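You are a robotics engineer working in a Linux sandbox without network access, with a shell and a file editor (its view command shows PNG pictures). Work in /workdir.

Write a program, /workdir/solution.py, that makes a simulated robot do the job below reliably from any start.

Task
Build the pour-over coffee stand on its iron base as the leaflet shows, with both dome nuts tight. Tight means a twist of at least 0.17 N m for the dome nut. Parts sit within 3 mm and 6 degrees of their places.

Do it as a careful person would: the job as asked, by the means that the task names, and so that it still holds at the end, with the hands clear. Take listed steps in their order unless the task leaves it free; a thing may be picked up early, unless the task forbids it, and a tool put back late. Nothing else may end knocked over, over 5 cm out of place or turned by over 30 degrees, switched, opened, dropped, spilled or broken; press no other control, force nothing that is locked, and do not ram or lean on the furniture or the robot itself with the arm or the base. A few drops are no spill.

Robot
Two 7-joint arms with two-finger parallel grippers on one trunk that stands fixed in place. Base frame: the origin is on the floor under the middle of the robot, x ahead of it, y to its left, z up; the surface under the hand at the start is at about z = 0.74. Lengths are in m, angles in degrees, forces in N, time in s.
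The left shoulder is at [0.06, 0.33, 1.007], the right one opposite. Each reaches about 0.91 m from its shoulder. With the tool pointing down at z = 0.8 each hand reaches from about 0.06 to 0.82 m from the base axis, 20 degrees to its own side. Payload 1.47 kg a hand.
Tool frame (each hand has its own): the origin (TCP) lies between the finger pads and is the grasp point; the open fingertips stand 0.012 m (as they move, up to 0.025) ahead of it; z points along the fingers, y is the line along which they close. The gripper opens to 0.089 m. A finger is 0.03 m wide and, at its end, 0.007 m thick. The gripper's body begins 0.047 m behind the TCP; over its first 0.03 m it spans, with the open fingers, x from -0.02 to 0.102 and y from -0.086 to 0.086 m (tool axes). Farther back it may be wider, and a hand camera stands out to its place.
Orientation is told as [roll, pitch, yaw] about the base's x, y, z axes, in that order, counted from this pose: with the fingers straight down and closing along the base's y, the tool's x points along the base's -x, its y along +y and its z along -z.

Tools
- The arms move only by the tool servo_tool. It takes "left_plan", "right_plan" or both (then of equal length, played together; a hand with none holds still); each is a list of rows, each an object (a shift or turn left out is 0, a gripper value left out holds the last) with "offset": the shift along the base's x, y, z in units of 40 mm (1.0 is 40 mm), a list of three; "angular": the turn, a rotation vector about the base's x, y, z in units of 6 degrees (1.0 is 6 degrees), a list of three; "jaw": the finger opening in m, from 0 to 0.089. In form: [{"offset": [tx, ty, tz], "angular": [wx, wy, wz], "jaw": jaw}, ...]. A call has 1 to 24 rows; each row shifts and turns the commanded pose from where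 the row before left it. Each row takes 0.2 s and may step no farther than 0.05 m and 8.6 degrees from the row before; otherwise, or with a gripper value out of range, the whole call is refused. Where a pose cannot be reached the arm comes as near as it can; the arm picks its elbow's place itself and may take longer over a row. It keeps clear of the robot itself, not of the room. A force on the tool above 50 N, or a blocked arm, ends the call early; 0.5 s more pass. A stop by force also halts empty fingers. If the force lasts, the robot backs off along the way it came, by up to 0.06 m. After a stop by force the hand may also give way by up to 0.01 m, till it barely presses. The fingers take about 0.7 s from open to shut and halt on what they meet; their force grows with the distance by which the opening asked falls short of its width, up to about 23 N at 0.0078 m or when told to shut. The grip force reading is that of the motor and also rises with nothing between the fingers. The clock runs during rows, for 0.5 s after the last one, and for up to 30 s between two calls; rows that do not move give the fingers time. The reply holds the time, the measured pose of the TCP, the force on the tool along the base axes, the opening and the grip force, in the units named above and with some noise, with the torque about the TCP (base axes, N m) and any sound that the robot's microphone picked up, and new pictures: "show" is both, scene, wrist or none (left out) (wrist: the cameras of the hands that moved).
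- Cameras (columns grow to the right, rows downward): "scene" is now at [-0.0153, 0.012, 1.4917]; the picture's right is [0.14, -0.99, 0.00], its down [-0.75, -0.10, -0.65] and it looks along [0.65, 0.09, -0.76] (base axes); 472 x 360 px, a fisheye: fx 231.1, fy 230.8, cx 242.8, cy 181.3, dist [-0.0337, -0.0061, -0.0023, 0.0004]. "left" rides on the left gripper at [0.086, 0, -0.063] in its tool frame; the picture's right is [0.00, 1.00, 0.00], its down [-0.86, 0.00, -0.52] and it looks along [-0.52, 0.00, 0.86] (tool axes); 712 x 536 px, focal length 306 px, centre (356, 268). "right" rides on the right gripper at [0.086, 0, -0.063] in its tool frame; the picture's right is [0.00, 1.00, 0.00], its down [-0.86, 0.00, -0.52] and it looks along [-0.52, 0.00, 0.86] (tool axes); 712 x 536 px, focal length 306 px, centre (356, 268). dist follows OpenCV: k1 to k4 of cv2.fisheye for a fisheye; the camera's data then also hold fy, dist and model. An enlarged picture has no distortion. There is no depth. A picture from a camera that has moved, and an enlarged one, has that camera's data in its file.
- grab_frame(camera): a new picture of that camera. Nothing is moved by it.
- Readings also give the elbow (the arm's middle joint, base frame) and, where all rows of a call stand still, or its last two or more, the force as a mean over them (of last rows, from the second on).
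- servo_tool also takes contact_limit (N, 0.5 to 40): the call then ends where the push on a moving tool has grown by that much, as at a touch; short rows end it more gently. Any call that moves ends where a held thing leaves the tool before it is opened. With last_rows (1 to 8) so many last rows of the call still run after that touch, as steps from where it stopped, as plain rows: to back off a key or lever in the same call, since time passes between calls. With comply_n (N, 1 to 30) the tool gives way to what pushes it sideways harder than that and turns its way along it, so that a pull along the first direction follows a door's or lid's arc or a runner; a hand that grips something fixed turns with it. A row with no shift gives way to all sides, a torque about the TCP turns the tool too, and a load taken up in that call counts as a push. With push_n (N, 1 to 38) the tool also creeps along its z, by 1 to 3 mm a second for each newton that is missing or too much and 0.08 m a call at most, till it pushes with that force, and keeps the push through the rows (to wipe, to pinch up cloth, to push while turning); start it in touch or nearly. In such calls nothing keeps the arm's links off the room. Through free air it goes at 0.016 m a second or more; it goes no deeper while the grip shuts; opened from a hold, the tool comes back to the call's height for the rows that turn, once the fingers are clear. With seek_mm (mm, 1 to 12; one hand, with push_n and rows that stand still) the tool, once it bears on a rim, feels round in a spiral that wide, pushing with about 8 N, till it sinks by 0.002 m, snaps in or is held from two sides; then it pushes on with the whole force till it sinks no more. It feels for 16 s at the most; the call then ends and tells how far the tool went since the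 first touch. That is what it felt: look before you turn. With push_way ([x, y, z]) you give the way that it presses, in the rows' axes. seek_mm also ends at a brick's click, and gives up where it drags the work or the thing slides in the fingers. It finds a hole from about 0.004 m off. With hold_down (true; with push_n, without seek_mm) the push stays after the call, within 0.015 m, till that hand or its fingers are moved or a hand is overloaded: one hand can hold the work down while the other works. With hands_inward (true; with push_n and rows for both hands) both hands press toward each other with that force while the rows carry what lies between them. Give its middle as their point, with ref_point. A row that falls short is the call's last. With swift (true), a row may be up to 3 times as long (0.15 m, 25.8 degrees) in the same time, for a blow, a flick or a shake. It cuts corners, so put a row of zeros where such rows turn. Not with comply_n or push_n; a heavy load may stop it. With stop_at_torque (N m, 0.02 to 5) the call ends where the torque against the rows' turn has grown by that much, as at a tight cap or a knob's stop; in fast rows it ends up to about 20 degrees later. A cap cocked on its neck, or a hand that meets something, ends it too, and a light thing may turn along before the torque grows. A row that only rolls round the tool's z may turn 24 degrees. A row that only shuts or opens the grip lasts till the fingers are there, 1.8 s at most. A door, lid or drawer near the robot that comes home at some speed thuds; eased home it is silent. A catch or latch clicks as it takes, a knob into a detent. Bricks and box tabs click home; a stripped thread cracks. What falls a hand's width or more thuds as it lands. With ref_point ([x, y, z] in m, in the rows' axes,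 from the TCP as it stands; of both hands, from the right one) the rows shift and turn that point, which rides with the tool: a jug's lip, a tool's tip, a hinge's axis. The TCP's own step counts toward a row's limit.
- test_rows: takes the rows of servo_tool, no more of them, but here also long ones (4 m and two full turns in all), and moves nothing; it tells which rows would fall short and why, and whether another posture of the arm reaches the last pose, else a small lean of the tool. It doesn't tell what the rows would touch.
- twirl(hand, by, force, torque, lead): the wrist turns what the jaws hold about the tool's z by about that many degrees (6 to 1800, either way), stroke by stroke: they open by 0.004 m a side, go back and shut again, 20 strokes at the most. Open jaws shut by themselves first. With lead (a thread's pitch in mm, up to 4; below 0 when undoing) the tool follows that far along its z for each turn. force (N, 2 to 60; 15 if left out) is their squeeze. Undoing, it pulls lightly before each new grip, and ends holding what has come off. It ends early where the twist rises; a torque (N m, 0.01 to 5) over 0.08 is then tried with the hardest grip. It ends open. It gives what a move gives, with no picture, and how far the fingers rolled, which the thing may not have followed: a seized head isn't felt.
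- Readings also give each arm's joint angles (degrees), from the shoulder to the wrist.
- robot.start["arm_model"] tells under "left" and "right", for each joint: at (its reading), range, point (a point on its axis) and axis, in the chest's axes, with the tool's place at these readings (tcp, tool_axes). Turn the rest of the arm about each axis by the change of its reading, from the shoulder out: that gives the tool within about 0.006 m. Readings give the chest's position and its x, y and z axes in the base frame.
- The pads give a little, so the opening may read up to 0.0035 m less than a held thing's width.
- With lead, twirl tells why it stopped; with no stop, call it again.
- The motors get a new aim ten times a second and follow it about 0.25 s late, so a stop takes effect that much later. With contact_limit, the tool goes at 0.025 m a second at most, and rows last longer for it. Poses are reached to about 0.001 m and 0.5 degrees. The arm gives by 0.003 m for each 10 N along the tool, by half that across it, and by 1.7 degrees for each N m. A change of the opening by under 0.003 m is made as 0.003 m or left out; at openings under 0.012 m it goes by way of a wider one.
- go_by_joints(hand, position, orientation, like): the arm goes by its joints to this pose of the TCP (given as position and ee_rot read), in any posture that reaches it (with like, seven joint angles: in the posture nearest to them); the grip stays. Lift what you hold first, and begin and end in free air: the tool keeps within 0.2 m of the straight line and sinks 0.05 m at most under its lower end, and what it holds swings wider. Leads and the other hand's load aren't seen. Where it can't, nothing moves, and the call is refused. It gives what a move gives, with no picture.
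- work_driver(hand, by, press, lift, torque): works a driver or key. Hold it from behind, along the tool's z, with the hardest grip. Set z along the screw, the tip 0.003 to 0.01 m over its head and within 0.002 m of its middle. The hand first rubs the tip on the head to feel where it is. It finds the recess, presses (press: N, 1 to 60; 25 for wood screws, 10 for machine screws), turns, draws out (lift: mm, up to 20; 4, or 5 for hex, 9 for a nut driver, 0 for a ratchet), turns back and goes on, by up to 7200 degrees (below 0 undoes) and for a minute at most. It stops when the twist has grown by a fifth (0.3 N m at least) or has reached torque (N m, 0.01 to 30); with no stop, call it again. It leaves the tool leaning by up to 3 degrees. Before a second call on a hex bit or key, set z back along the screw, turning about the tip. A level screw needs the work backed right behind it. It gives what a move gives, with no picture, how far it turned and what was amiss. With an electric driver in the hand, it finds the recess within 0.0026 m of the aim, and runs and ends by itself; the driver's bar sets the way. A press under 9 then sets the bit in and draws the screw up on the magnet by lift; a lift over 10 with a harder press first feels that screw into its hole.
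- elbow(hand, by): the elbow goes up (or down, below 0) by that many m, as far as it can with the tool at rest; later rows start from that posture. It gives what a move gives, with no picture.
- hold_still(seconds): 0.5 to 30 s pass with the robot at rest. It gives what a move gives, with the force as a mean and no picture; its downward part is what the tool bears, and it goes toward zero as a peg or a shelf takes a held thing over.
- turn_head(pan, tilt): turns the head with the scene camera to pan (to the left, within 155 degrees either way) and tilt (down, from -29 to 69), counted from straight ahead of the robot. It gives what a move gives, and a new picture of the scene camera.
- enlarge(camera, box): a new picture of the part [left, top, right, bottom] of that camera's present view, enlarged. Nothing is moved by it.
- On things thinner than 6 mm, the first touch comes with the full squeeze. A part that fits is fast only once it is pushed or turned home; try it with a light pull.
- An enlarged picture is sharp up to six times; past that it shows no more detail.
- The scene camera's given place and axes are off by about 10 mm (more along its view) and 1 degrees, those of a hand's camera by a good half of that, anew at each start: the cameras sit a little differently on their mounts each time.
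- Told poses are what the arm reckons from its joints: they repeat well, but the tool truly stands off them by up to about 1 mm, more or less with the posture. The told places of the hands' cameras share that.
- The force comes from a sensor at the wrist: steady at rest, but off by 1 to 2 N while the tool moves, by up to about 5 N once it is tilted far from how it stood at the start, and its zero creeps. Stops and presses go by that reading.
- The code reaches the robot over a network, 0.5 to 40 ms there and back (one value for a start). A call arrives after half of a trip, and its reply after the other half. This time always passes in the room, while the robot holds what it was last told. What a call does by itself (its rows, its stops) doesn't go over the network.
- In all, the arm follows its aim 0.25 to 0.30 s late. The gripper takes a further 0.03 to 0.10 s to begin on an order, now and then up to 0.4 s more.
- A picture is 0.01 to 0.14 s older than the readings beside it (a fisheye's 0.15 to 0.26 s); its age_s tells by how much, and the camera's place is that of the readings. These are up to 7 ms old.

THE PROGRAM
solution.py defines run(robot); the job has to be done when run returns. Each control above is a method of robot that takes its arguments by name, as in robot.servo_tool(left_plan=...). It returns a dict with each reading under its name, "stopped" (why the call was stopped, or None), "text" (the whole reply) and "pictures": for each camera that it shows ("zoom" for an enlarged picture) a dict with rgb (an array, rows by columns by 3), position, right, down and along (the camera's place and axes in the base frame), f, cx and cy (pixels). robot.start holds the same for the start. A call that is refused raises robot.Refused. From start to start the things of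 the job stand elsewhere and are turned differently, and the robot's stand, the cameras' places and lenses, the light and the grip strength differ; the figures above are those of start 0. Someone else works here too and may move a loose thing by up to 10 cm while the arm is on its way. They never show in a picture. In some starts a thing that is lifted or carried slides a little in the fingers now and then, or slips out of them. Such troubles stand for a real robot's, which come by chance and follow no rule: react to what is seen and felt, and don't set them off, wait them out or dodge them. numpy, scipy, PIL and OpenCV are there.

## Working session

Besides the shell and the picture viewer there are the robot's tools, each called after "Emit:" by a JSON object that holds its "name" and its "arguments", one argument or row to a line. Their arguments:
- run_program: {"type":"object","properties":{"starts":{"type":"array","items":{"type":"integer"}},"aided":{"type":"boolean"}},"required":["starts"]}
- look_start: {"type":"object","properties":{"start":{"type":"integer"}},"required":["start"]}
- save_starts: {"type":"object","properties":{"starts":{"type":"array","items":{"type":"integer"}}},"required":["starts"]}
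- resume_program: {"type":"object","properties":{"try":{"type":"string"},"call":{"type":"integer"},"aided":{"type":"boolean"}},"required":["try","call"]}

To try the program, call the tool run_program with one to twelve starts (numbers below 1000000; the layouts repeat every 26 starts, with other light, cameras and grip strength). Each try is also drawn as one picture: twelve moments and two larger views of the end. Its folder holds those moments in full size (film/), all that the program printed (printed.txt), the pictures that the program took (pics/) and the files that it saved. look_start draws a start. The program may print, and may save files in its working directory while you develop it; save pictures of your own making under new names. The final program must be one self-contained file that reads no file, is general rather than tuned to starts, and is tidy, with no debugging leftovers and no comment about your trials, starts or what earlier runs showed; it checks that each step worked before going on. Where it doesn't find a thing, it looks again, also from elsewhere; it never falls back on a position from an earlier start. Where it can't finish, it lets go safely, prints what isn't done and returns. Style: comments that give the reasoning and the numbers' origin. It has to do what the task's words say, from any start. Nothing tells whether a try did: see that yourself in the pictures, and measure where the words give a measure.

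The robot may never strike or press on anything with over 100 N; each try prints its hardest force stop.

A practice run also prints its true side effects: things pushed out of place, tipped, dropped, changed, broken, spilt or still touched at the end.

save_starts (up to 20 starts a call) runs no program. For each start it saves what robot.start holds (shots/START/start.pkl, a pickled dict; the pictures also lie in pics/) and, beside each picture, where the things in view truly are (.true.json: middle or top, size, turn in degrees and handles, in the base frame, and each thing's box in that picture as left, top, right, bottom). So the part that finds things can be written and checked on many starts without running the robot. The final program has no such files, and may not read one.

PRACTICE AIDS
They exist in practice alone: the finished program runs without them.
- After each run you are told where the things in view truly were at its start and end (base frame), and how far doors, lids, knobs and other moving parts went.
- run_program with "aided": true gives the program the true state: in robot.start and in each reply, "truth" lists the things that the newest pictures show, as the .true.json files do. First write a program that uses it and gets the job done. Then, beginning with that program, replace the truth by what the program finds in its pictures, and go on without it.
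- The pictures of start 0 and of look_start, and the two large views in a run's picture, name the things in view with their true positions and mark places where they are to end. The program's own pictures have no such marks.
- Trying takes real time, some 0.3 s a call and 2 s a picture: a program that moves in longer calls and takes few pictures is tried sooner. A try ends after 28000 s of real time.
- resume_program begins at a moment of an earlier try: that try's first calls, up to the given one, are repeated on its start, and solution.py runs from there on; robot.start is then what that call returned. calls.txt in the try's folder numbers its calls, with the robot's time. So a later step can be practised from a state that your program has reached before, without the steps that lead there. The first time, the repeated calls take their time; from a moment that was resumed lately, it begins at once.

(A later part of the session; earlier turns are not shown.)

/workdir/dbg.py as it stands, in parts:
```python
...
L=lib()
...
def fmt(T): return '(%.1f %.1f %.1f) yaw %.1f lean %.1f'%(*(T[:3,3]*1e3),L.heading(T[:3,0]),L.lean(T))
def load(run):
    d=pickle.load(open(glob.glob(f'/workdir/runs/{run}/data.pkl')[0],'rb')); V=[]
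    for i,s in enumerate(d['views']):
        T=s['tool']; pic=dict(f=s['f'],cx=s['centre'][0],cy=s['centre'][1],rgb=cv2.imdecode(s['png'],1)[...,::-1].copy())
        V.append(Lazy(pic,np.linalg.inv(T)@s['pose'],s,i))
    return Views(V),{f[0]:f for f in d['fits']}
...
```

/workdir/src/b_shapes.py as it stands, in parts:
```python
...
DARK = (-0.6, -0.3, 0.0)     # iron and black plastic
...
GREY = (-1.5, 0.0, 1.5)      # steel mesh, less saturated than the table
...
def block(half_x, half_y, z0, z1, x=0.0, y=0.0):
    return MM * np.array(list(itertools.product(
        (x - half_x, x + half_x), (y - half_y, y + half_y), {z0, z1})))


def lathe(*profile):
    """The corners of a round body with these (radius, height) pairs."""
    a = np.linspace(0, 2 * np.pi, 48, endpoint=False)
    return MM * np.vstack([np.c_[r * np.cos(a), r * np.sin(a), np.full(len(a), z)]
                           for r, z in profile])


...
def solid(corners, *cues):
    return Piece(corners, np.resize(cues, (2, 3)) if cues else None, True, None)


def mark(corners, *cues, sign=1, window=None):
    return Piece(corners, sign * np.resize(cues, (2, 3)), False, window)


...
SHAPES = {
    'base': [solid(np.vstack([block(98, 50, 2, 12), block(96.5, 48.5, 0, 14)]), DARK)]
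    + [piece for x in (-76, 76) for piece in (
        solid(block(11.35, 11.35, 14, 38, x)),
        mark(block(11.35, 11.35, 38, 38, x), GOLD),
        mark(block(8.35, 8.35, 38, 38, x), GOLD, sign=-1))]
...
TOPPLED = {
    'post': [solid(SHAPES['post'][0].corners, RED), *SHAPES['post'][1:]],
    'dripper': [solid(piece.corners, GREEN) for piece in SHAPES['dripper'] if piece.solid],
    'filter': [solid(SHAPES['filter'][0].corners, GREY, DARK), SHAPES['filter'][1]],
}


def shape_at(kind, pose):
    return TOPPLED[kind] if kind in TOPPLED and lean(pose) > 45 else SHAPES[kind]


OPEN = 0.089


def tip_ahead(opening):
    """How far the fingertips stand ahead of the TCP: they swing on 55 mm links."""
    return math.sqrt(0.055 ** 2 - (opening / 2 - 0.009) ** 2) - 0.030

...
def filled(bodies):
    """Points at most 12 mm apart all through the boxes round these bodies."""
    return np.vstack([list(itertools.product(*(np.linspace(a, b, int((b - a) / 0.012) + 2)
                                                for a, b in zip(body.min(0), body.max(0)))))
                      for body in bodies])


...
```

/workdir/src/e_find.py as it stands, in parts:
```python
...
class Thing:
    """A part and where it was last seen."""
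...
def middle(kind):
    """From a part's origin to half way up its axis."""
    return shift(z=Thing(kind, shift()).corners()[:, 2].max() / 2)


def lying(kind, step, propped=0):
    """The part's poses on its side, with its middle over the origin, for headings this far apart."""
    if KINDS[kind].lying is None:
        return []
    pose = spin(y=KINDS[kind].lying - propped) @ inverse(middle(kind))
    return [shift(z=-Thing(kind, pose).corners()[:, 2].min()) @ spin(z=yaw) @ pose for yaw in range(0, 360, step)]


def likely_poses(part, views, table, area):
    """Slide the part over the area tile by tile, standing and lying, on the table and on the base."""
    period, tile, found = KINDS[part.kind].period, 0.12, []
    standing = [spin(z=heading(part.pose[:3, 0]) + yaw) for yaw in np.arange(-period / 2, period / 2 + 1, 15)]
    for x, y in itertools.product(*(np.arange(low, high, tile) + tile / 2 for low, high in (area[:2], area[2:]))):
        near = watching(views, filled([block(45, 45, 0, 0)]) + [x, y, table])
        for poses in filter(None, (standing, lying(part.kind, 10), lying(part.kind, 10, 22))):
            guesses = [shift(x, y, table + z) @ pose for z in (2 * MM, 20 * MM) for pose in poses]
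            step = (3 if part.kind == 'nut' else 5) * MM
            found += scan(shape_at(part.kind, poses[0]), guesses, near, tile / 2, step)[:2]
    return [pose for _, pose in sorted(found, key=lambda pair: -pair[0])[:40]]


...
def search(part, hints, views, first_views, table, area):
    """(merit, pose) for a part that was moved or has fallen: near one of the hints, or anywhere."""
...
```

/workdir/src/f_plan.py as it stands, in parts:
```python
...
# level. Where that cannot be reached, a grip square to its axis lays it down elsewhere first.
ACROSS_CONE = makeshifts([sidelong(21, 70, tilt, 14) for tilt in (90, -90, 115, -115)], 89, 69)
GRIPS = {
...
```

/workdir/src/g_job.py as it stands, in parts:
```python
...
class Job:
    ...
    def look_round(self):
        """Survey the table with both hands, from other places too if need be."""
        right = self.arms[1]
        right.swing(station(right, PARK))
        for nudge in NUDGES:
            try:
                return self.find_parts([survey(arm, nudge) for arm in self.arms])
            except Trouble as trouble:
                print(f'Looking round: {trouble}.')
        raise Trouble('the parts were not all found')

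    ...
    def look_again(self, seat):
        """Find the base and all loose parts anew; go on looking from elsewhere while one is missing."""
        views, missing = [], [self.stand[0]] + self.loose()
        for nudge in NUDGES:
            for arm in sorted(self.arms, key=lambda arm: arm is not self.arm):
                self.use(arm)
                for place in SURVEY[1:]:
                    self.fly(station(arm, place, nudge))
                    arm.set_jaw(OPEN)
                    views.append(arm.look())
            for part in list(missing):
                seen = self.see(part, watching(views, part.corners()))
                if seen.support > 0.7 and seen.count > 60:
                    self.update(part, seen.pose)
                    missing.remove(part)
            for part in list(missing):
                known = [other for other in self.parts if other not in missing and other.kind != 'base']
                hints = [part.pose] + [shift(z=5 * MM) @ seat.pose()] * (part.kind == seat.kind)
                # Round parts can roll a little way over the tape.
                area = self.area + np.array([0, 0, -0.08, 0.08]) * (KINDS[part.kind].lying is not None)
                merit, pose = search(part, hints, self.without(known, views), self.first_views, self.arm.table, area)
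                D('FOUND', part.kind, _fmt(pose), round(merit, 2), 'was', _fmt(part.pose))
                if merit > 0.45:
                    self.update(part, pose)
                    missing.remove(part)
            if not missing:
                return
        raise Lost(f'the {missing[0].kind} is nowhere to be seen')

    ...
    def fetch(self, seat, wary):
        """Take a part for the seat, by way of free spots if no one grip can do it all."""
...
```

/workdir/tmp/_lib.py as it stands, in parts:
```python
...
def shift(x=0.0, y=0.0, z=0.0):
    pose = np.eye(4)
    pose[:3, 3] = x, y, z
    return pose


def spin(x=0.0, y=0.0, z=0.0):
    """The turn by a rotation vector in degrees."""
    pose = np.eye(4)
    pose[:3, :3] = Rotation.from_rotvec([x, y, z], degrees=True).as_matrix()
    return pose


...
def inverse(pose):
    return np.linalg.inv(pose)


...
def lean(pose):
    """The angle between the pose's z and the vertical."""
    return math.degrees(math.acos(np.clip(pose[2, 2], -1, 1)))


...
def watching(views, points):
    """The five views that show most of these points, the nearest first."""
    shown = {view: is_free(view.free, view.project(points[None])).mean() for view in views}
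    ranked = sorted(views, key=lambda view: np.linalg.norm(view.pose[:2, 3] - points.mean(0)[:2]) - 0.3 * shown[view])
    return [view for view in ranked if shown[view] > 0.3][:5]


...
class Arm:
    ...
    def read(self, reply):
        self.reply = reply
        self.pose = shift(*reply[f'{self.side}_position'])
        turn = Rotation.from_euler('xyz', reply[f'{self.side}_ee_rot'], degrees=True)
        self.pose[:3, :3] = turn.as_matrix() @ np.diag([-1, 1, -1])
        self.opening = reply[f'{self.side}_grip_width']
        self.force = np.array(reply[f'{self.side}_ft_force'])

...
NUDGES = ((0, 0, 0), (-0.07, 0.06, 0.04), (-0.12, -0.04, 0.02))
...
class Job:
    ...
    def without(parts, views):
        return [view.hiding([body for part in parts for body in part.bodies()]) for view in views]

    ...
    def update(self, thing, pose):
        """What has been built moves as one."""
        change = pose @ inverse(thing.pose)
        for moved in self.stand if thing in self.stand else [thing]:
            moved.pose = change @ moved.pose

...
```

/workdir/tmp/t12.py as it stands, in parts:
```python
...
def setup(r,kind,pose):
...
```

```bash
cd /workdir && sed -n 270,520p src/g_job.py
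```

```text
    def edge_in(self, seated, depth, attempt):
        """Start the held part's foot into its hole edge first. Returns whether it met the rim.

        A socket leaves 0.35 mm a side, less than the arm's error, and a foot that is dragged over
        the rim turns the part in the fingers. Leaned toward a diagonal, so that this side is 5.5 mm
        lower, the foot dips into the hole from 3.5 mm aside. It is moved till it bears on the wall,
        let down along it and set upright.
        """
        arm, reach = self.arm, FOOT[self.held.kind]
        slant = math.degrees(math.asin(5.5 * MM / (2 * reach)))

        def tool(share, aside, height):
            return shift(z=height) @ seated @ edge @ shift(aside * MM) @ spin(y=share * slant) @ inverse(edge)

        def dip():
            return (arm.pose @ edge - seated @ edge)[2, 3] + 0.3 * MM

        # Each attempt goes on to the next diagonal toward which the arm can lean.
        for diagonal in range(attempt, attempt + 4):
            edge = self.in_hand @ spin(z=45 + 90 * diagonal) @ shift(reach)
            if arm.spare_reach(tool(1, 3.5, depth + 12 * MM)) > 5 * MM:
                break
        arm.go(tool(1, -3.5, depth + 12 * MM), step=0.01, rest=0)
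        if not arm.feel(tool(1, -3.5, depth - 14 * MM), 1.2 * MM, 3):
            return False
        arm.follow([tool(1, 2.1, dip())], 1.5 * MM, rest=1)
        arm.feel(tool(1, 2.1, dip() - 3.3 * MM), MM, 3)
        height = dip()
        D('  dip', round((height - depth) * 1e3, 1))
        # The part gives way in the fingers, so the push against the wall has to go on all the while.
        arm.follow([tool(share, 3.5 - 1.4 * share, height) for share in (0.85, 0.7, 0.55, 0.4, 0.2, 0)])
        if not arm.feel(tool(0, 2.1, height - 4 * MM), 1.5 * MM):
            arm.follow([tool(0, 0.7, height - 4 * MM)], rest=0)
        return True

    def put(self, seat, plan):
        """Bring the held part into its seat, by sight and then by feel."""
        arm, part = self.arm, self.held

        def goal(height):
            return arm.leaned(shift(z=height) @ self.tool_for(seat.pose(), plan))

        def still_to_go():
            return (arm.pose @ self.in_hand - seat.pose())[2, 3]

        # From a little behind, the camera sees the seat beside the part's foot.
        behind = shift(*-25 * MM * spin(z=heading(goal(0)[:3, 0]))[:3, 0])
        self.travel(behind @ goal(seat.depth + 15 * MM))
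        for attempt in range(5):
            views = [arm.look()]
            if part.kind in ('post', 'nut'):
                views.append(arm.look(np.vstack([apply(seat.pose(), block(15, 15, 0, 25)),
                                                 apply(arm.pose @ self.in_hand, block(15, 15, 0, 20))])))
            if not self.measure_grip(views, socket(part.kind, seat.pose())):
                raise Trouble(f'the {part.kind} is not seen clearly in the fingers')
            self.locate(seat.host, views)
            arm.go(goal(seat.depth + 15 * MM), step=0.01, rest=0)
            if part.kind == 'post' or (attempt and part.kind in FOOT):
                started = self.edge_in(goal(0), seat.depth, attempt)
            else:
                started = True
            touched = started and arm.feel(shift(z=-10 * MM - still_to_go()) @ arm.aim, 1.5 * MM)
            D('  left', started, touched, round(still_to_go() * 1e3, 2), np.round((arm.pose - goal(0))[:2, 3] * 1e3, 2))
            # A nut starts on its thread 8 mm up; one that has missed stands on the stud's tip.
            if touched and still_to_go() < (10 * MM if part.kind == 'nut' else min(0.65 * seat.depth, 7 * MM)):
                return
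            arm.go(arm.leaned(shift(z=seat.depth + 15 * MM - still_to_go()) @ arm.aim), step=0.01, rest=0)
            arm.go(arm.leaned(behind @ goal(seat.depth + 15 * MM)), step=0.01)
        raise Trouble(f'the {part.kind} does not go into its place')

    def set_aside(self, spot, plan):
        """Set the held part down in a pose on the table."""
        arm, part = self.arm, self.held
        self.travel(shift(z=25 * MM) @ self.tool_for(spot, plan))
        self.measure_grip([arm.look()])
        arm.go(shift(z=15 * MM) @ self.tool_for(spot, plan), step=0.01)
        arm.feel(shift(z=-10 * MM) @ self.tool_for(spot, plan), 1.5 * MM, 3)
        self.release()
        part.pose = shift(*(part.pose - spot)[:2, 3]) @ spot

    def screw(self):
        """Run the nut down its M6 thread (1 mm a turn, six turns) and tighten it.

        0.25 N m is asked for, since the wrist's torque reading is off by a few hundredths.
        """
        for _ in range(6):
            stopped = self.arm.twirl(by=1800, lead=1.0, torque=0.25)
            if stopped and 'torque asked for' in stopped:
                return
        self.held = None
        raise Trouble('the nut does not come tight')

    def release(self):
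        arm, part = self.arm, self.held
        part.pose, self.held = arm.pose @ self.in_hand, None
        arm.set_jaw(min(self.grip.opening, arm.opening + 14 * MM))
        clear = self.clear_of(part, arm.aim)
        arm.go(arm.leaned(arm.aim @ BACK), step=0.01, rest=0)
        arm.go(clear, rest=0)

    # ------------------------------------------------------------ the steps

    def obstacles(self, part):
        """What a hand at the part has to keep clear of; not the neighbour's place if it lies in it."""
        return [thing for thing in self.others(part)
                if thing.kind != 'neighbour' or thing.gap(part.corners()) > 0]

    def relays(self, part, at_part, at_seat):
        """Poses on the table from which the part could go on: (merit, part, pose, plan to get there)."""
        def rated(pose, *stages):
            legs = [best_plan(start, end, self.failed) for start, end in zip(stages, stages[1:])]
            merits = [leg.merit for leg in legs]
            # Each leg is a further chance of a mishap.
            return 0.8 * min(merits) + 0.2 * np.mean(merits) - 2 * MM * (len(legs) - 1), part, pose, legs[0]

        things = self.others(part)
        for spot in free_spots(self.arms, part.pose, self.area, self.arm.table, things):
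            at_spot = holds(self.arms, part.kind, spot, things)
            yield rated(spot, at_part, at_spot, at_seat)
            for side in lying(part.kind, 90) if lean(part.pose) > 30 else []:
                at_side = holds(self.arms, part.kind, spot @ side, things)
                yield rated(spot @ side, at_part, at_side, at_spot, at_seat)

    def fetch(self, seat, wary):
        """Take a part for the seat, by way of free spots if no one grip can do it all."""
        parts = [part for part in self.loose() if part.kind == seat.kind]
        for stage in range(4):
            at_seat = holds(self.arms, seat.kind, seat.pose(), self.others(seat.host), seat=True)
            at_part = {part: holds(self.arms, part.kind, part.pose, self.obstacles(part)) for part in parts}
            plans = {part: best_plan(at_part[part], at_seat, self.failed) for part in parts}
            part = max(parts, key=lambda part: plans[part].merit)
            plan, spot = plans[part], None
            if plan.merit < 2 * MM and stage < 3:
                relay = max((relay for part in parts for relay in self.relays(part, at_part[part], at_seat)),
                            key=lambda relay: relay[0])
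                if relay[0] > plan.merit:
                    _, part, spot, plan = relay
            D('PLAN', seat.kind, plan.arm.side, round(plan.merit * 1e3, 1), 'grip', [g is plan.grip for g in GRIPS[seat.kind]].index(True), plan.pick_turn, plan.put_turn, _fmt(part.pose), 'relay ' + _fmt(spot) if spot is not None else '')
            if plan.merit < -16 * MM:
                break
            table = self.arm.table
            self.take(part, plan, wary)
            if spot is None:
                return part, plan
            self.set_aside(shift(z=self.arm.table - table) @ spot, plan)
        raise Trouble(f'no hand can get at the {seat.kind} and its place')

    def free_hand(self):
        """After a mishap, put a part that is still held on a free spot, or just draw back."""
        arm, part = self.arm, self.held
        if self.holding():
            grip, things = dataclasses.replace(self.grip, tool=inverse(self.in_hand)), self.others(part)
            spot = free_spots([arm], arm.pose, self.area, arm.table, things)[0]
            options = [(*best_turn(arm, part.kind, grip, pose, things), pose)
                       for pose in [spot] + [spot @ side for side in lying(part.kind, 90)]]
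            merit, turn, pose = max(options, key=lambda option: min(option[0], 0))
            self.set_aside(pose, Plan(merit, arm, grip, 0, turn))
        else:
            self.held = None
            arm.follow([arm.leaned(arm.aim @ BACK)], step=0.01, rest=0)

    def bring(self, seat, wary):
        """Get a part into the seat, and let go of it there."""
        for part in self.loose():
            off = inverse(seat.pose()) @ part.pose
            if part.kind == seat.kind == 'nut' and apart(off, shift()) < 3 * MM and abs(off[2, 3]) < 12 * MM:
                # This one is on its stud already, so it must not be lifted.
                at_part = holds(self.arms, 'nut', part.pose, self.others(part, seat.host), seat=True)
                self.take(part, best_plan(at_part, at_part, self.failed), wary)
                break
        else:
            part, plan = self.fetch(seat, wary)
            self.put(seat, plan)
        if part.kind == 'nut':
            self.screw()
        self.release()
        return part

    def fit_part(self, seat):
        """One of the leaflet's steps, with fresh starts after a mishap."""
        for attempt in range(8):
            try:
                if attempt:
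                    self.free_hand()
                    self.look_again(seat)
                part = self.bring(seat, wary=not attempt)
                view = self.inspect()
                self.locate(self.stand[0], [view])
                part.pose = seat.pose() @ spin(z=heading((inverse(seat.pose()) @ part.pose)[:3, 0]))
                if not self.sits(part, [view, self.arm.look(part.corners())]):
                    raise Trouble(f'the {part.kind} does not sit in its place')
                self.stand.append(part)
                return part
            except self.mishaps as trouble:
                print(f'Fitting the {seat.kind}: {trouble}.')
                D('TROUBLE', trouble)
                self.failed[self.arm, self.grip] += 1
                if isinstance(trouble, Lost):
                    break
        raise Trouble(f'the {seat.kind} could not be fitted')

    def far_first(self, seats):
        """Seats for a pair of parts, so ordered that the second part is not carried past the first."""
        source = next(part for part in self.loose() if part.kind == seats[0].kind)
        return sorted(seats, key=lambda seat: -apart(seat.pose(), source.pose))

    def build(self):
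        """The leaflet's steps in their order. The heights are those of the parts' shapes."""
        base, ends = self.stand[0], (SOCKET_X, -SOCKET_X)
        for seat in self.far_first([Seat('post', base, shift(x, 0, PLATE_TOP), SOCKET_TOP - PLATE_TOP) for x in ends]):
            self.fit_part(seat)
        self.fit_part(Seat('beaker', base, shift(z=PLATE_TOP), 6 * MM))
        bridge = self.fit_part(Seat('bridge', base, shift(z=PLATE_TOP + POST_WOOD), POST_TOP - POST_WOOD))
        for seat in self.far_first([Seat('nut', bridge, shift(x, 0, BRIDGE_THICK), 12 * MM) for x in ends]):
            self.fit_part(seat)
        dripper = self.fit_part(Seat('dripper', bridge, shift(z=-4 * MM), 12 * MM))
        self.fit_part(Seat('filter', dripper, shift(z=16 * MM), 50 * MM))

    def finish(self):
        """Put down what is still held, take the hand away, and tell what is not done."""
        try:
            if self.held is not None:
                self.free_hand()
            self.fly(station(self.arm, PARK))
        except self.mishaps as trouble:
            print(f'Clearing away: {trouble}.')
        undone = Counter({kind: facts.count for kind, facts in KINDS.items() if kind != 'base'})
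        undone -= Counter(part.kind for part in self.stand)
        print(f'Not in place: {", ".join(undone.elements())}.' if undone else 'The stand is built.')


def run(robot):
    job = Job(robot)
    try:
        job.look_round()
        job.build()
    except job.mishaps as trouble:
        print(f'Giving up: {trouble}.')
    job.finish()
```

```bash
cd /workdir && cat tmp/s4.py; echo ------; cat tmp/t12.py; echo -----; cat dbg.py; echo -----; cat ov.sh; cat lg.sh; ls runs | tail -20; cat tmp/v1.py
```

```text
import sys,time,pickle; sys.path.insert(0,'/workdir'); sys.path.insert(0,'/workdir/tmp')
from drops import *
globals().update({k:v for k,v in vars(L).items() if not k.startswith('__')})
for r in sys.argv[1].split(','):
   extra=[]; V,_=dbg.load('018_start'+r); first=None; out=[]
   for run,s,t in cases():
    if run!='018_start'+r: continue
    kind=s['kind']; things=[Thing(k,np.array(p)) for k,p in s['things'][:s['np']]]
    if first is None: first=[v.hiding([b for k,p in dbg.truth(int(r)) if k!='base' for b in Thing(k,p).bodies()]) for v in V[:14]]
    things+=extra
    views=[V[i].hiding([b for th in things if th.kind!='base' for b in th.bodies()]) for i in s['ids']]
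    table=s['arms'][s['arm']]['table']; t0=time.time(); a=s['area']
    m,pose=search(Thing(kind,spin(z=90)),[],views,first,table,(0.3,a[1],a[2]-0.08,a[3]+0.08))
    err=np.round(((pose@middle(kind))[:3,3]-t['centre'])*1e3).astype(int); ok=abs(err).max()<6
    print('OK ' if ok else 'BAD',r,kind,'%.0fs M %.2f'%(time.time()-t0,m),err,'lean %.0f'%lean(pose),flush=True)
    extra.append(Thing(kind,pose if ok else shift(*t['centre'])@shift(z=-0.03))); out.append((s,pose if ok else None))
   pickle.dump(out,open(f'tmp/found{r}.pkl','wb'))
------
# which constraint binds for dropped parts
import sys; sys.path.insert(0,'/workdir/tmp'); import t9
from t9 import *
import re
def cases(kinds):
    out=[]
    for r in (1,4,5,6,8,11):
        for s,pose in pickle.load(open(f'tmp/found{r}.pkl','rb')):
            if pose is not None and s['kind'] in kinds: out.append((r,s['kind'],L.shift(z=0.74-s['arms'][s['arm']]['table'])@pose))
    for f in sorted(glob.glob('runs/02[0-9]_start*/data.pkl')):
        r=int(re.search(r'start(\d+)',f).group(1))%26
        if r>12: continue
        log=open(f.replace('data.pkl','log.txt')).read().split('\n'); F={x[0]:x for x in pickle.load(open(f,'rb'))['fits']}
        seen=[]
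        for i,l in enumerate(log):
            if l.startswith('FOUND') and l.split()[1] in kinds and float(l.split(' was')[0].split()[-1])>0.45:
                p=np.array([float(x) for x in re.search(r'\((.*?)\)',l).group(1).split()])/1e3
                T=min((x[7] for x in F.values()),key=lambda T:np.linalg.norm(T[:3,3]-p))
                if all(np.linalg.norm(p-q)>0.02 for q in seen): out.append((r,l.split()[1],T)); seen.append(p)
    return out
def setup(r,kind,pose):
    job=mk(r); t9.out=[]; res=[]
    def fit_part(seat):
        parts=[p for p in job.loose() if p.kind==seat.kind]
        if seat.kind==kind and len(parts)==1:
            parts[0].pose=pose; res.extend([parts[0],seat]); raise StopIteration
        parts[0].pose=seat.pose(); job.stand.append(parts[0]); return parts[0]
    job.fit_part=fit_part
    try: job.build()
    except StopIteration: pass
    return job,*res
if __name__=='__main__':
  for r,kind,pose in cases(sys.argv[1:]):
    job,part,seat=setup(r,kind,pose); things=job.obstacles(part); t=time.time()
    H=L.holds(job.arms,kind,pose,things); t=time.time()-t
    (arm,rank),(g,m,turn)=max(H.items(),key=lambda kv:kv[1][1]); tool=pose@L.spin(z=turn)@g.tool; P=L.hand_points(g.opening,g.width)
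    gaps={th.kind:round(L.clearance([tool,tool@L.BACK,L.LIFT@tool],P,[th])*1e3) for th in things}
    gaps={k:v for k,v in sorted(((th.kind,round(L.clearance([tool,tool@L.BACK,L.LIFT@tool],P,[th])*1e3)) for th in things),key=lambda kv:-kv[1]) if v<8}
    rel=L.inverse(job.stand[0].pose)@pose@L.middle(kind)
    print(r,kind,'mid',np.round(rel[:3,3]*1e3),'lean %.0f'%L.lean(pose),'| %.1f'%(m*1e3),arm.side,rank,'wrist %.0f'%L.wrap(L.heading(tool[:3,0])-arm.bearing(tool)),'reach %.0f'%(arm.spare_reach(tool)*1e3),'tl %.0f'%L.lean(tool@L.FINGERS_DOWN),gaps,'%.1fs'%t)
-----
import numpy as np,cv2,pickle,json,glob,sys
from PIL import Image
def lib(*parts):
    import types
    m=types.ModuleType('lib'); src=''.join(open(f).read() for f in sorted(glob.glob('/workdir/src/[a-y]_*.py')))
    sys.modules['lib']=m; open('/workdir/tmp/_lib.py','w').write(src); exec(compile(src,'/workdir/tmp/_lib.py','exec'),m.__dict__); return m
L=lib()
def overlay(view,items,cover=(),mask=True):
    im=view.rgb.copy()
    if mask:
        m=view.hiding(cover).free; e=cv2.morphologyEx(m,cv2.MORPH_GRADIENT,np.ones((2,2),np.uint8))>0; im[e]=(0,120,255)
    for shape,T in items:
        shape=L.SHAPES[shape] if isinstance(shape,str) else shape
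        ln=L.outline(shape,T,view,view.hiding(cover).free,5)
        if not len(ln.points): continue
        sc=view.scale(ln.points); off,seen=L.nearest_edges(view,ln,np.maximum(0.0005*sc,2.))
        ok=seen&(abs(off)<1.5*np.hypot(0.7,0.0002*sc))
        for u,o in zip(view.project(ln.points),ok): cv2.circle(im,tuple(((u-0.5)*8).astype(int)),7,(0,255,0) if o else (255,0,255),-1,cv2.LINE_AA,3)
    return im
def sheet(ims,out,cols=2,scale=1):
    ims=list(ims)
    while len(ims)%cols: ims.append(ims[0]*0)
    a=np.vstack([np.hstack(ims[i:i+cols]) for i in range(0,len(ims),cols)])
    if scale!=1: a=cv2.resize(a,None,fx=scale,fy=scale,interpolation=cv2.INTER_AREA)
    Image.fromarray(a).save(out)
def oldviews(run,start,hand):
    out=[]
    for p in pickle.load(open(f'runs/{run}_start{start}/shots.pkl','rb')):
        if p['hand']==hand:
            T=np.eye(4);T[:3,3],T[:3,:3]=p['pose']; out.append(L.View(p,None,T,p['jaw']))
    return out
NAMES={'iron stand base':'base','walnut post':'post','glass beaker':'beaker','brass bridge':'bridge','teal dripper':'dripper','mesh filter':'filter','dome nut':'nut'}
def truth(s):
    d={}
    for c in ('scene','left','right'):
        for t in json.load(open(f'/workdir/shots/{s%26}/pics/000_{c}.true.json'))['things']:
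            if t['name'] in NAMES: d[(t['name'],tuple(t['centre']))]=(NAMES[t['name']],L.shift(*t['centre'][:2],t['foot_top_z'][0])@L.spin(z=t['yaw']))
    return list(d.values())
def fmt(T): return '(%.1f %.1f %.1f) yaw %.1f lean %.1f'%(*(T[:3,3]*1e3),L.heading(T[:3,0]),L.lean(T))
def load(run):
    d=pickle.load(open(glob.glob(f'/workdir/runs/{run}/data.pkl')[0],'rb')); V=[]
    for i,s in enumerate(d['views']):
        T=s['tool']; pic=dict(f=s['f'],cx=s['centre'][0],cy=s['centre'][1],rgb=cv2.imdecode(s['png'],1)[...,::-1].copy())
        V.append(Lazy(pic,np.linalg.inv(T)@s['pose'],s,i))
    return Views(V),{f[0]:f for f in d['fits']}
class Lazy:
    def __init__(s,pic,M,d,i): s.a=(pic,M,d,i); s.v=None
    def get(s):
        if s.v is None:
            pic,M,d,i=s.a; s.v=L.View(pic,d['tool'],M,d['opening']); s.v.side=d['side']; s.v.id=i
        return s.v
class Views:
    def __init__(s,V): s.V=V
    def __len__(s): return len(s.V)
    def __getitem__(s,i): return [v.get() for v in s.V[i]] if isinstance(i,slice) else s.V[i].get()
def fitview(V,f,j):
    import copy
    v=copy.copy(V[f[4][j]]); fr=f[6].get('free')
    if fr is not None: v.free=np.unpackbits(fr[j])[:v.free.size].reshape(v.free.shape)
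    return v
if __name__=='__main__':
    # dbg.py RUN scale cols items...   item: fN (fit N, all its views), fN:k (its k-th view) or vN (view)
    V,F=load(sys.argv[1]); ims=[]
    for it in sys.argv[4:]:
        if it[0]=='v': ims.append(V[int(it[1:])].rgb.copy()); cv2.putText(ims[-1],it,(5,20),0,0.7,(255,255,255),2)
        else:
            n,name,sh,g,ids,a,k,T=F[int(it[1:].split(':')[0])]
            ks=[int(it.split(':')[1])] if ':' in it else range(min(3,len(ids)))
            for j in ks:
                v=fitview(V,F[n],j)
                ims.append(overlay(v,[(name if sh is None else [L.Piece(*p) for p in sh],T)])); cv2.putText(ims[-1],it+' v%d'%ids[j],(5,20),0,0.7,(255,255,255),2)
    sheet(ims,'/workdir/tmp/a.png',int(sys.argv[3]),float(sys.argv[2]))
-----
#!/bin/bash
# ov.sh RUN : short overview of the eventful lines
for d in /workdir/runs/$1; do echo "== $(basename $d)"; grep -h "^PLAN\|TROUBLE\|^FOUND\|^TRUE\|^DROP\|^real\|Traceback\|Error" $d/log.txt | sed -E 's/\.[0-9]+( |\))/\1/g; s/ yaw / y/g; s/ lean / l/g' | uniq | cut -c1-${W:-150}; done
#!/bin/bash
# lg.sh RUN [from-pattern] : condensed log
f=$(ls -d /workdir/runs/$1 | tail -1)/log.txt
sed -n "/${2:-PLAN}/,\$p" $f | grep -v -E '^[0-9]+ t[0-9]+ . (travel|fly|take|swing|put|release|settle)<[a-z_<>]* +\[.*q \[[-0-9, ]*\] *$' | sed -E 's/ T \[[^]]*\]//; s/ +/ /g; s/(locate|measure_grip|fit_part)\/see //; s/\{.contact_limit.: [0-9.]*\}//; s/stopped in row ([0-9]+) \([a-z]+ hand\): TOUCH/touch\1/' | cut -c1-${W:-330}
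018_start5
018_start6
018_start8
019_start2
019_start3
019_start7
019_start9
020_start1
020_start11
020_start4
020_start5
020_start6
020_start8
021_start26
021_start28
021_start29
021_start33
021_start35
021_start36
021_start38
# v1.py run:x,y ... : crops of the last n views round a point
import sys; sys.path.insert(0,'/workdir')
from dbg import *
ims=[]
for a in sys.argv[2:]:
    run,p,*rng=a.split(':'); p=np.array([*map(float,p.split(',')),0.77]); V,F=load(run)
    ids=range(*map(int,rng[0].split('-'))) if rng else range(len(V)-36,len(V)-24)
    vs=L.watching([V[i] for i in ids],p[None])[:int(sys.argv[1])]
    for v in vs:
        uv=v.project(p); h=0.11*v.scale(p); n=300
        im=cv2.warpAffine(v.rgb,np.array([[n/2/h,0,n/2-uv[0]*n/2/h],[0,n/2/h,n/2-uv[1]*n/2/h]]),(n,n)); cv2.putText(im,f'{run[4:]} {v.id}',(3,14),0,.5,(255,255,255),1); ims.append(im)
    ims+=[ims[0]*0]*(int(sys.argv[1])-len(vs))
sheet(ims,'/workdir/tmp/a.png',int(sys.argv[1]))
```

```bash
cd /workdir && for r in 021_start28 021_start36 021_start38 020_start6 021_start29; do echo == $r; grep -n "^DROP\|^FOUND filter\|^TRUE\|STEP 8\|Lost\|nowhere" runs/$r/log.txt | tail -8 | cut -c1-170; python3 -c "
import pickle; d=pickle.load(open('runs/$r/data.pkl','rb')); print(len(d['views']))"; done; python3 tmp/v1.py 4 021_start28:.70,-.22 021_start36:.548,-.198 021_start38:.796,-.204 020_start6:.651,-.349
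```

```text
== 021_start28
854:TRUE [([0.491, -0.035, 0.777], [0.708, 0.846])]
884:STEP 8 filter call 542 real 1780
899:DROP at (630.4 -48.1 1041.0) yaw 91.8 lean 159.2
1018:FOUND filter (693.3 -11.4 752.0) yaw -159.2 lean 81.1 0.26 was (692.1 -144.3 740.2) yaw 92.1 lean 0.0
1135:FOUND filter (581.6 266.3 751.2) yaw 80.4 lean 67.9 0.35 was (692.1 -144.3 740.3) yaw 92.1 lean 0.0
1251:FOUND filter (587.3 268.2 746.5) yaw 92.6 lean 68.1 0.37 was (692.1 -144.3 740.2) yaw 92.1 lean 0.0
1252:TRUE [([0.7, -0.22, 0.772], [0.74, 0.804])]
1253:TROUBLE the filter is nowhere to be seen
185
== 021_start36
1115:TRUE [([0.525, -0.184, 0.773], [0.74, 0.807])]
1147:STEP 8 filter call 793 real 2606
1162:DROP at (667.9 -116.1 1041.6) yaw -31.3 lean 159.0
1281:FOUND filter (520.5 -217.2 726.6) yaw 9.3 lean 45.3 0.36 was (749.8 -171.7 739.6) yaw 133.2 lean 0.0
1397:FOUND filter (514.5 340.9 771.5) yaw 103.3 lean 49.3 0.24 was (749.8 -171.7 740.0) yaw 133.2 lean 0.0
1513:FOUND filter (596.1 272.6 731.7) yaw 88.7 lean 68.5 0.28 was (749.8 -171.7 739.6) yaw 133.2 lean 0.0
1514:TRUE [([0.548, -0.198, 0.772], [0.74, 0.804])]
1515:TROUBLE the filter is nowhere to be seen
258
== 021_start38
641:TRUE [([0.501, 0.047, 0.754], [0.739, 0.77])]
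827:STEP 8 filter call 513 real 1418
843:DROP at (638.7 -71.2 1042.5) yaw 96.4 lean 159.2
961:FOUND filter (790.7 -233.1 720.0) yaw 86.1 lean 39.9 0.37 was (708.4 -174.6 739.6) yaw 103.5 lean 0.0
1076:FOUND filter (812.5 -232.2 736.3) yaw 92.5 lean 51.5 0.39 was (708.4 -174.6 740.4) yaw 103.5 lean 0.0
1191:FOUND filter (806.6 -231.0 710.7) yaw 117.3 lean 36.0 0.39 was (708.4 -174.6 739.6) yaw 103.5 lean 0.0
1192:TRUE [([0.796, -0.204, 0.772], [0.74, 0.804])]
1193:TROUBLE the filter is nowhere to be seen
175
== 020_start6
308:TRUE [([0.706, -0.024, 0.82], [0.754, 0.886]), ([0.78, -0.011, 0.814], [0.748, 0.88])]
569:STEP 8 filter call 302 real 419
584:DROP at (631.9 -72.9 1040.6) yaw 70.0 lean 158.9
704:FOUND filter (664.6 -379.6 721.0) yaw 97.2 lean 43.5 0.4 was (713.6 -224.8 739.6) yaw 45.9 lean 0.0
820:FOUND filter (534.5 440.4 737.8) yaw 100.3 lean 44.0 0.37 was (713.6 -224.8 739.6) yaw 45.9 lean 0.0
935:FOUND filter (529.2 443.3 736.4) yaw 89.0 lean 45.5 0.37 was (713.6 -224.8 739.6) yaw 45.9 lean 0.0
936:TRUE [([0.651, -0.349, 0.772], [0.74, 0.804])]
937:TROUBLE the filter is nowhere to be seen
122
== 021_start29
1338:FOUND filter (679.7 -188.0 758.9) yaw 171.6 lean 69.5 0.83 was (687.9 -184.6 740.2) yaw 89.7 lean 0.0
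1339:TRUE [([0.65, -0.186, 0.771], [0.708, 0.835])]
1352:DROP at (625.5 -64.4 1040.3) yaw -35.1 lean 165.2
1470:FOUND filter (690.8 64.5 766.1) yaw -178.2 lean 68.1 0.29 was (679.9 -187.7 757.9) yaw -88.8 lean 69.5
1586:FOUND filter (647.0 -54.3 747.8) yaw -135.0 lean 92.4 0.3 was (679.9 -187.7 758.4) yaw -88.8 lean 69.5
1702:FOUND filter (637.9 275.2 723.6) yaw 90.9 lean 69.5 0.33 was (679.9 -187.7 757.9) yaw -88.8 lean 69.5
1703:TRUE [([0.406, -0.354, 0.771], [0.705, 0.838])]
1704:TROUBLE the filter is nowhere to be seen
245
```

View /workdir/tmp/a.png

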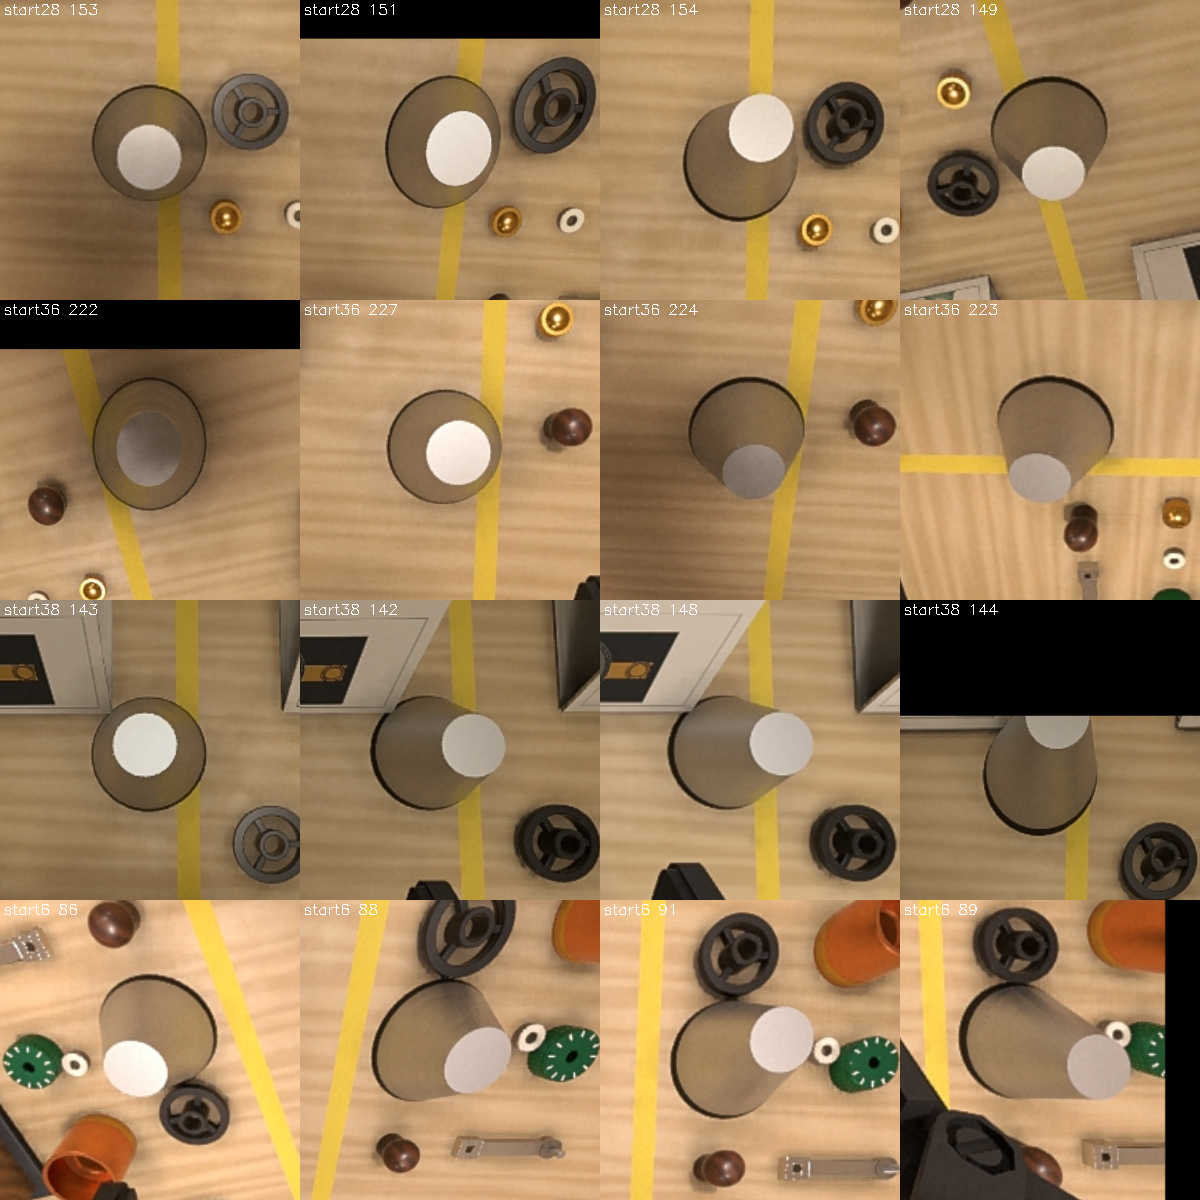

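```bash
cd /workdir && cp -r src src_bak_0425 && python3 - <<'E'
import re
def sub(f,a,b):
    s=open(f).read(); assert s.count(a)==1,(f,a,s.count(a)); open(f,'w').write(s.replace(a,b))
sub('src/b_shapes.py',"""    'filter': [solid(SHAPES['filter'][0].corners, GREY, DARK), SHAPES['filter'][1]],
}


def shape_at(kind, pose):
    return TOPPLED[kind] if kind in TOPPLED and lean(pose) > 45 else SHAPES[kind]
""","""    'filter': [solid(SHAPES['filter'][0].corners, GREY, DARK), SHAPES['filter'][1]],
}
# The cones can also come to rest on their rims.
UPTURNED = {
    'dripper': TOPPLED['dripper'],
    'filter': [TOPPLED['filter'][0], mark(lathe((21.5, 0)), GREY)],
}


def shape_at(kind, pose):
    if kind in UPTURNED and lean(pose) > 135:
        return UPTURNED[kind]
    return TOPPLED[kind] if kind in TOPPLED and lean(pose) > 45 else SHAPES[kind]
""")
sub('src/e_find.py',"""    for x, y in itertools.product(*(np.arange(low, high, tile) + tile / 2 for low, high in (area[:2], area[2:]))):
        near = watching(views, filled([block(45, 45, 0, 0)]) + [x, y, table])
        for poses in filter(None, (standing, lying(part.kind, 10), lying(part.kind, 10, 22))):
""","""    upturned = [middle(part.kind) @ spin(x=180) @ inverse(middle(part.kind))] * (part.kind in UPTURNED)
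    for x, y in itertools.product(*(np.arange(low, high, tile) + tile / 2 for low, high in (area[:2], area[2:]))):
        near = watching(views, filled([block(45, 45, 0, 0)]) + [x, y, table])
        for poses in filter(None, (standing, lying(part.kind, 10), lying(part.kind, 10, 22), upturned)):
""")
sub('src/f_plan.py',"for tilt in (90, -90, 115, -115)], 89, 69)","for tilt in (90, -90, 115, -115, 125, -125)], 89, 69)")
E
cat > tmp/s5.py <<'E'
import sys,time,pickle; sys.path.insert(0,'/workdir')
import dbg; from dbg import *
globals().update({k:v for k,v in vars(L).items() if not k.startswith('__')})
out=[]
for run,c in (('021_start28',(.7,-.22)),('021_start36',(.548,-.198)),('021_start38',(.796,-.204)),('020_start6',(.651,-.349))):
    V,F=load(run); d=pickle.load(open(f'runs/{run}/data.pkl','rb')); s=d['states'][-1]; s0=d['states'][0]
    things=[Thing(k,np.array(p)) for k,p in s['things'][:s['np']]]
    first=Job.without([Thing(k,np.array(p)) for k,p in s0['things'][1:s0['np']]],V[:14])
    views=Job.without([t for t in things if t.kind not in('base','filter')],V[len(V)-36:len(V)-24])
    table=s['arms'][s['arm']]['table']; a=s['area']; t0=time.time()
    part=[t for t in things if t.kind=='filter'][0]
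    m,pose=search(part,[part.pose],views,first,table,(a[0],a[1],a[2]-0.16,a[3]+0.16))
    print(run,'%.0fs M %.2f'%(time.time()-t0,m),fmt(pose),c,np.round(a,2)); out.append((int(run.split('start')[1])%26,shift(z=0.74-table)@pose))
pickle.dump(out,open('tmp/upturned.pkl','wb'))
E
python3 tmp/s5.py; cat tmp/t9.py
```

```text
021_start28 95s M 0.91 (700.9 -219.5 804.2) yaw -1.1 lean 179.9 (0.7, -0.22) [ 0.26  0.83 -0.23  0.33]
021_start36 100s M 0.87 (547.4 -198.3 803.6) yaw -1.0 lean 179.8 (0.548, -0.198) [ 0.26  0.83 -0.23  0.33]
021_start38 96s M 0.85 (796.1 -202.2 805.1) yaw -1.0 lean 179.9 (0.796, -0.204) [ 0.26  0.83 -0.22  0.33]
020_start6 101s M 0.88 (649.7 -349.8 803.6) yaw -1.4 lean 179.7 (0.651, -0.349) [ 0.26  0.84 -0.28  0.29]
# offline planner test on the true layouts
import sys,pickle,time; sys.path.insert(0,'.')
from dbg import *
MM=1e-3
class R:
    def __init__(s,n): s.Refused=KeyError; s.start=pickle.load(open(f'shots/{n}/start.pkl','rb'))
L.D=lambda *a:out.append(' '.join(map(str,a)))
L._fmt=lambda T:'(%.0f %.0f)'%tuple(T[:2,3]*1e3)
def mk(n):
    job=L.Job(R(n)); tr=truth(n); order=list(L.KINDS)
    job.parts=[L.Thing(k,T) for k,T in sorted(tr,key=lambda t:order.index(t[0]))]; base=job.parts[0]; job.stand=[base]
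    a,b=[p.pose[:3,3] for p in job.of_kind('post')]; table=.74
    sh=[t for c in('scene','left','right') for t in json.load(open(f'shots/{n}/pics/000_{c}.true.json'))['things'] if t['name']=='mill crank']
    dy=sh[0]['centre'][1]+0.391 if sh else 0
    job.area=(0.26,0.83,-0.226+dy,0.333+dy); _,back,low,high=job.area
    job.fixtures=[L.Thing('holder',L.shift(*(a+b)[:2]/2,table)@L.spin(z=L.heading(a-b))),L.Thing('rest',L.shift(z=-.014)@job.of_kind('bridge')[0].pose),L.Thing('leaflet',L.shift(back,0,table)),L.Thing('neighbour',L.shift(.6,low,table)@L.spin(z=-90)),L.Thing('neighbour',L.shift(.6,high,table)@L.spin(z=90))]
    def take(part,plan,wary): job.arm=plan.arm; job.p=part
    def set_aside(spot,plan): job.p.pose=spot
    def fit_part(seat):
        try: part,plan=job.fetch(seat,False)
        except L.Trouble as t: out.append('TROUBLE %s'%t); part=[p for p in job.loose() if p.kind==seat.kind][0]
        part.pose=seat.pose(); job.stand.append(part)
        if seat.kind=='filter': raise StopIteration
        return part
    job.take,job.set_aside,job.fit_part=take,set_aside,fit_part
    return job
if __name__=='__main__':
  for n in map(int,sys.argv[1:]):
    out=[]; t=time.time(); job=mk(n)
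    try: job.build()
    except StopIteration: pass
    print(n,'%.0fs'%(time.time()-t),' | '.join(' '.join(o.split()[1:4]+['g'+o.split()[5]]+(['RELAY'] if 'relay' in o else [])).replace('left','L').replace('right','R') for o in out))
```

```bash
cd /workdir && python3 - <<'E'
def sub(f,a,b):
    s=open(f).read(); assert s.count(a)==1,(f,a,s.count(a)); open(f,'w').write(s.replace(a,b))
sub('src/g_job.py',"""        for nudge in NUDGES:
            for arm in sorted(self.arms, key=lambda arm: arm is not self.arm):""","""        for nudge, beyond in zip(NUDGES, (0.08, 0.2, 0.2)):
            for arm in sorted(self.arms, key=lambda arm: arm is not self.arm):""")
sub('src/g_job.py',"""                # Round parts can roll a little way over the tape.
                area = self.area + np.array([0, 0, -0.08, 0.08])""","""                # All but the flat parts can roll over the tape.
                area = self.area + np.array([0, 0, -beyond, beyond])""")
E
cat > tmp/t13.py <<'E'
import sys; sys.path.insert(0,'/workdir/tmp'); import t9,t12
from t9 import *
L._fmt=fmt
for r,pose in pickle.load(open('tmp/upturned.pkl','rb')):
  for kind in ('filter','dripper'):
    job,part,seat=t12.setup(r,kind,pose); t9.out=[]; t=time.time()
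    try: job.fetch(seat,False)
    except L.Trouble as e: print(e)
    print(r,'%.0fs'%(time.time()-t)); print('\n'.join(t9.out))
E
python3 tmp/t13.py
```

```text
no hand can get at the filter and its place
2 23s
PLAN filter left -1098.9 grip 0 0 90 (700.9 -219.5 804.5) yaw -1.1 lean 179.9 relay (510.0 224.3 760.2) yaw -90.0 lean 69.5
2 25s
PLAN dripper right 3.2 grip 5 105 165 (700.9 -219.5 804.5) yaw -1.1 lean 179.9 relay (461.7 -106.0 769.5) yaw 180.0 lean 76.0
PLAN dripper left 9.4 grip 0 90 105 (461.7 -106.0 769.5) yaw 180.0 lean 76.0 
no hand can get at the filter and its place
10 23s
PLAN filter left -1098.9 grip 0 0 90 (547.4 -198.3 804.2) yaw -1.0 lean 179.8 relay (510.0 224.3 760.2) yaw -90.0 lean 69.5
10 26s
PLAN dripper left 3.8 grip 5 225 195 (547.4 -198.3 804.2) yaw -1.0 lean 179.8 relay (541.7 194.0 769.5) yaw 180.0 lean 76.0
PLAN dripper right 8.9 grip 1 90 255 (541.7 194.0 769.5) yaw 180.0 lean 76.0 
no hand can get at the filter and its place
12 23s
PLAN filter left -1098.9 grip 0 0 105 (796.1 -202.2 805.2) yaw -1.0 lean 179.9 relay (530.0 204.3 760.2) yaw -90.0 lean 69.5
no hand can get at the dripper and its place
12 24s
PLAN dripper right -23.9 grip 5 165 195 (796.1 -202.2 805.2) yaw -1.0 lean 179.9 relay (430.0 45.7 769.5) yaw -90.0 lean 76.0
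no hand can get at the filter and its place
6 22s
PLAN filter left -1098.9 grip 0 0 90 (649.7 -349.8 804.6) yaw -1.4 lean 179.7 relay (490.0 174.3 760.2) yaw -90.0 lean 69.5
6 25s
PLAN dripper right 4.0 grip 5 180 165 (649.7 -349.8 804.6) yaw -1.4 lean 179.7 relay (441.7 -156.0 769.5) yaw 180.0 lean 76.0
PLAN dripper left 9.5 grip 0 90 105 (441.7 -156.0 769.5) yaw 180.0 lean 76.0 
```

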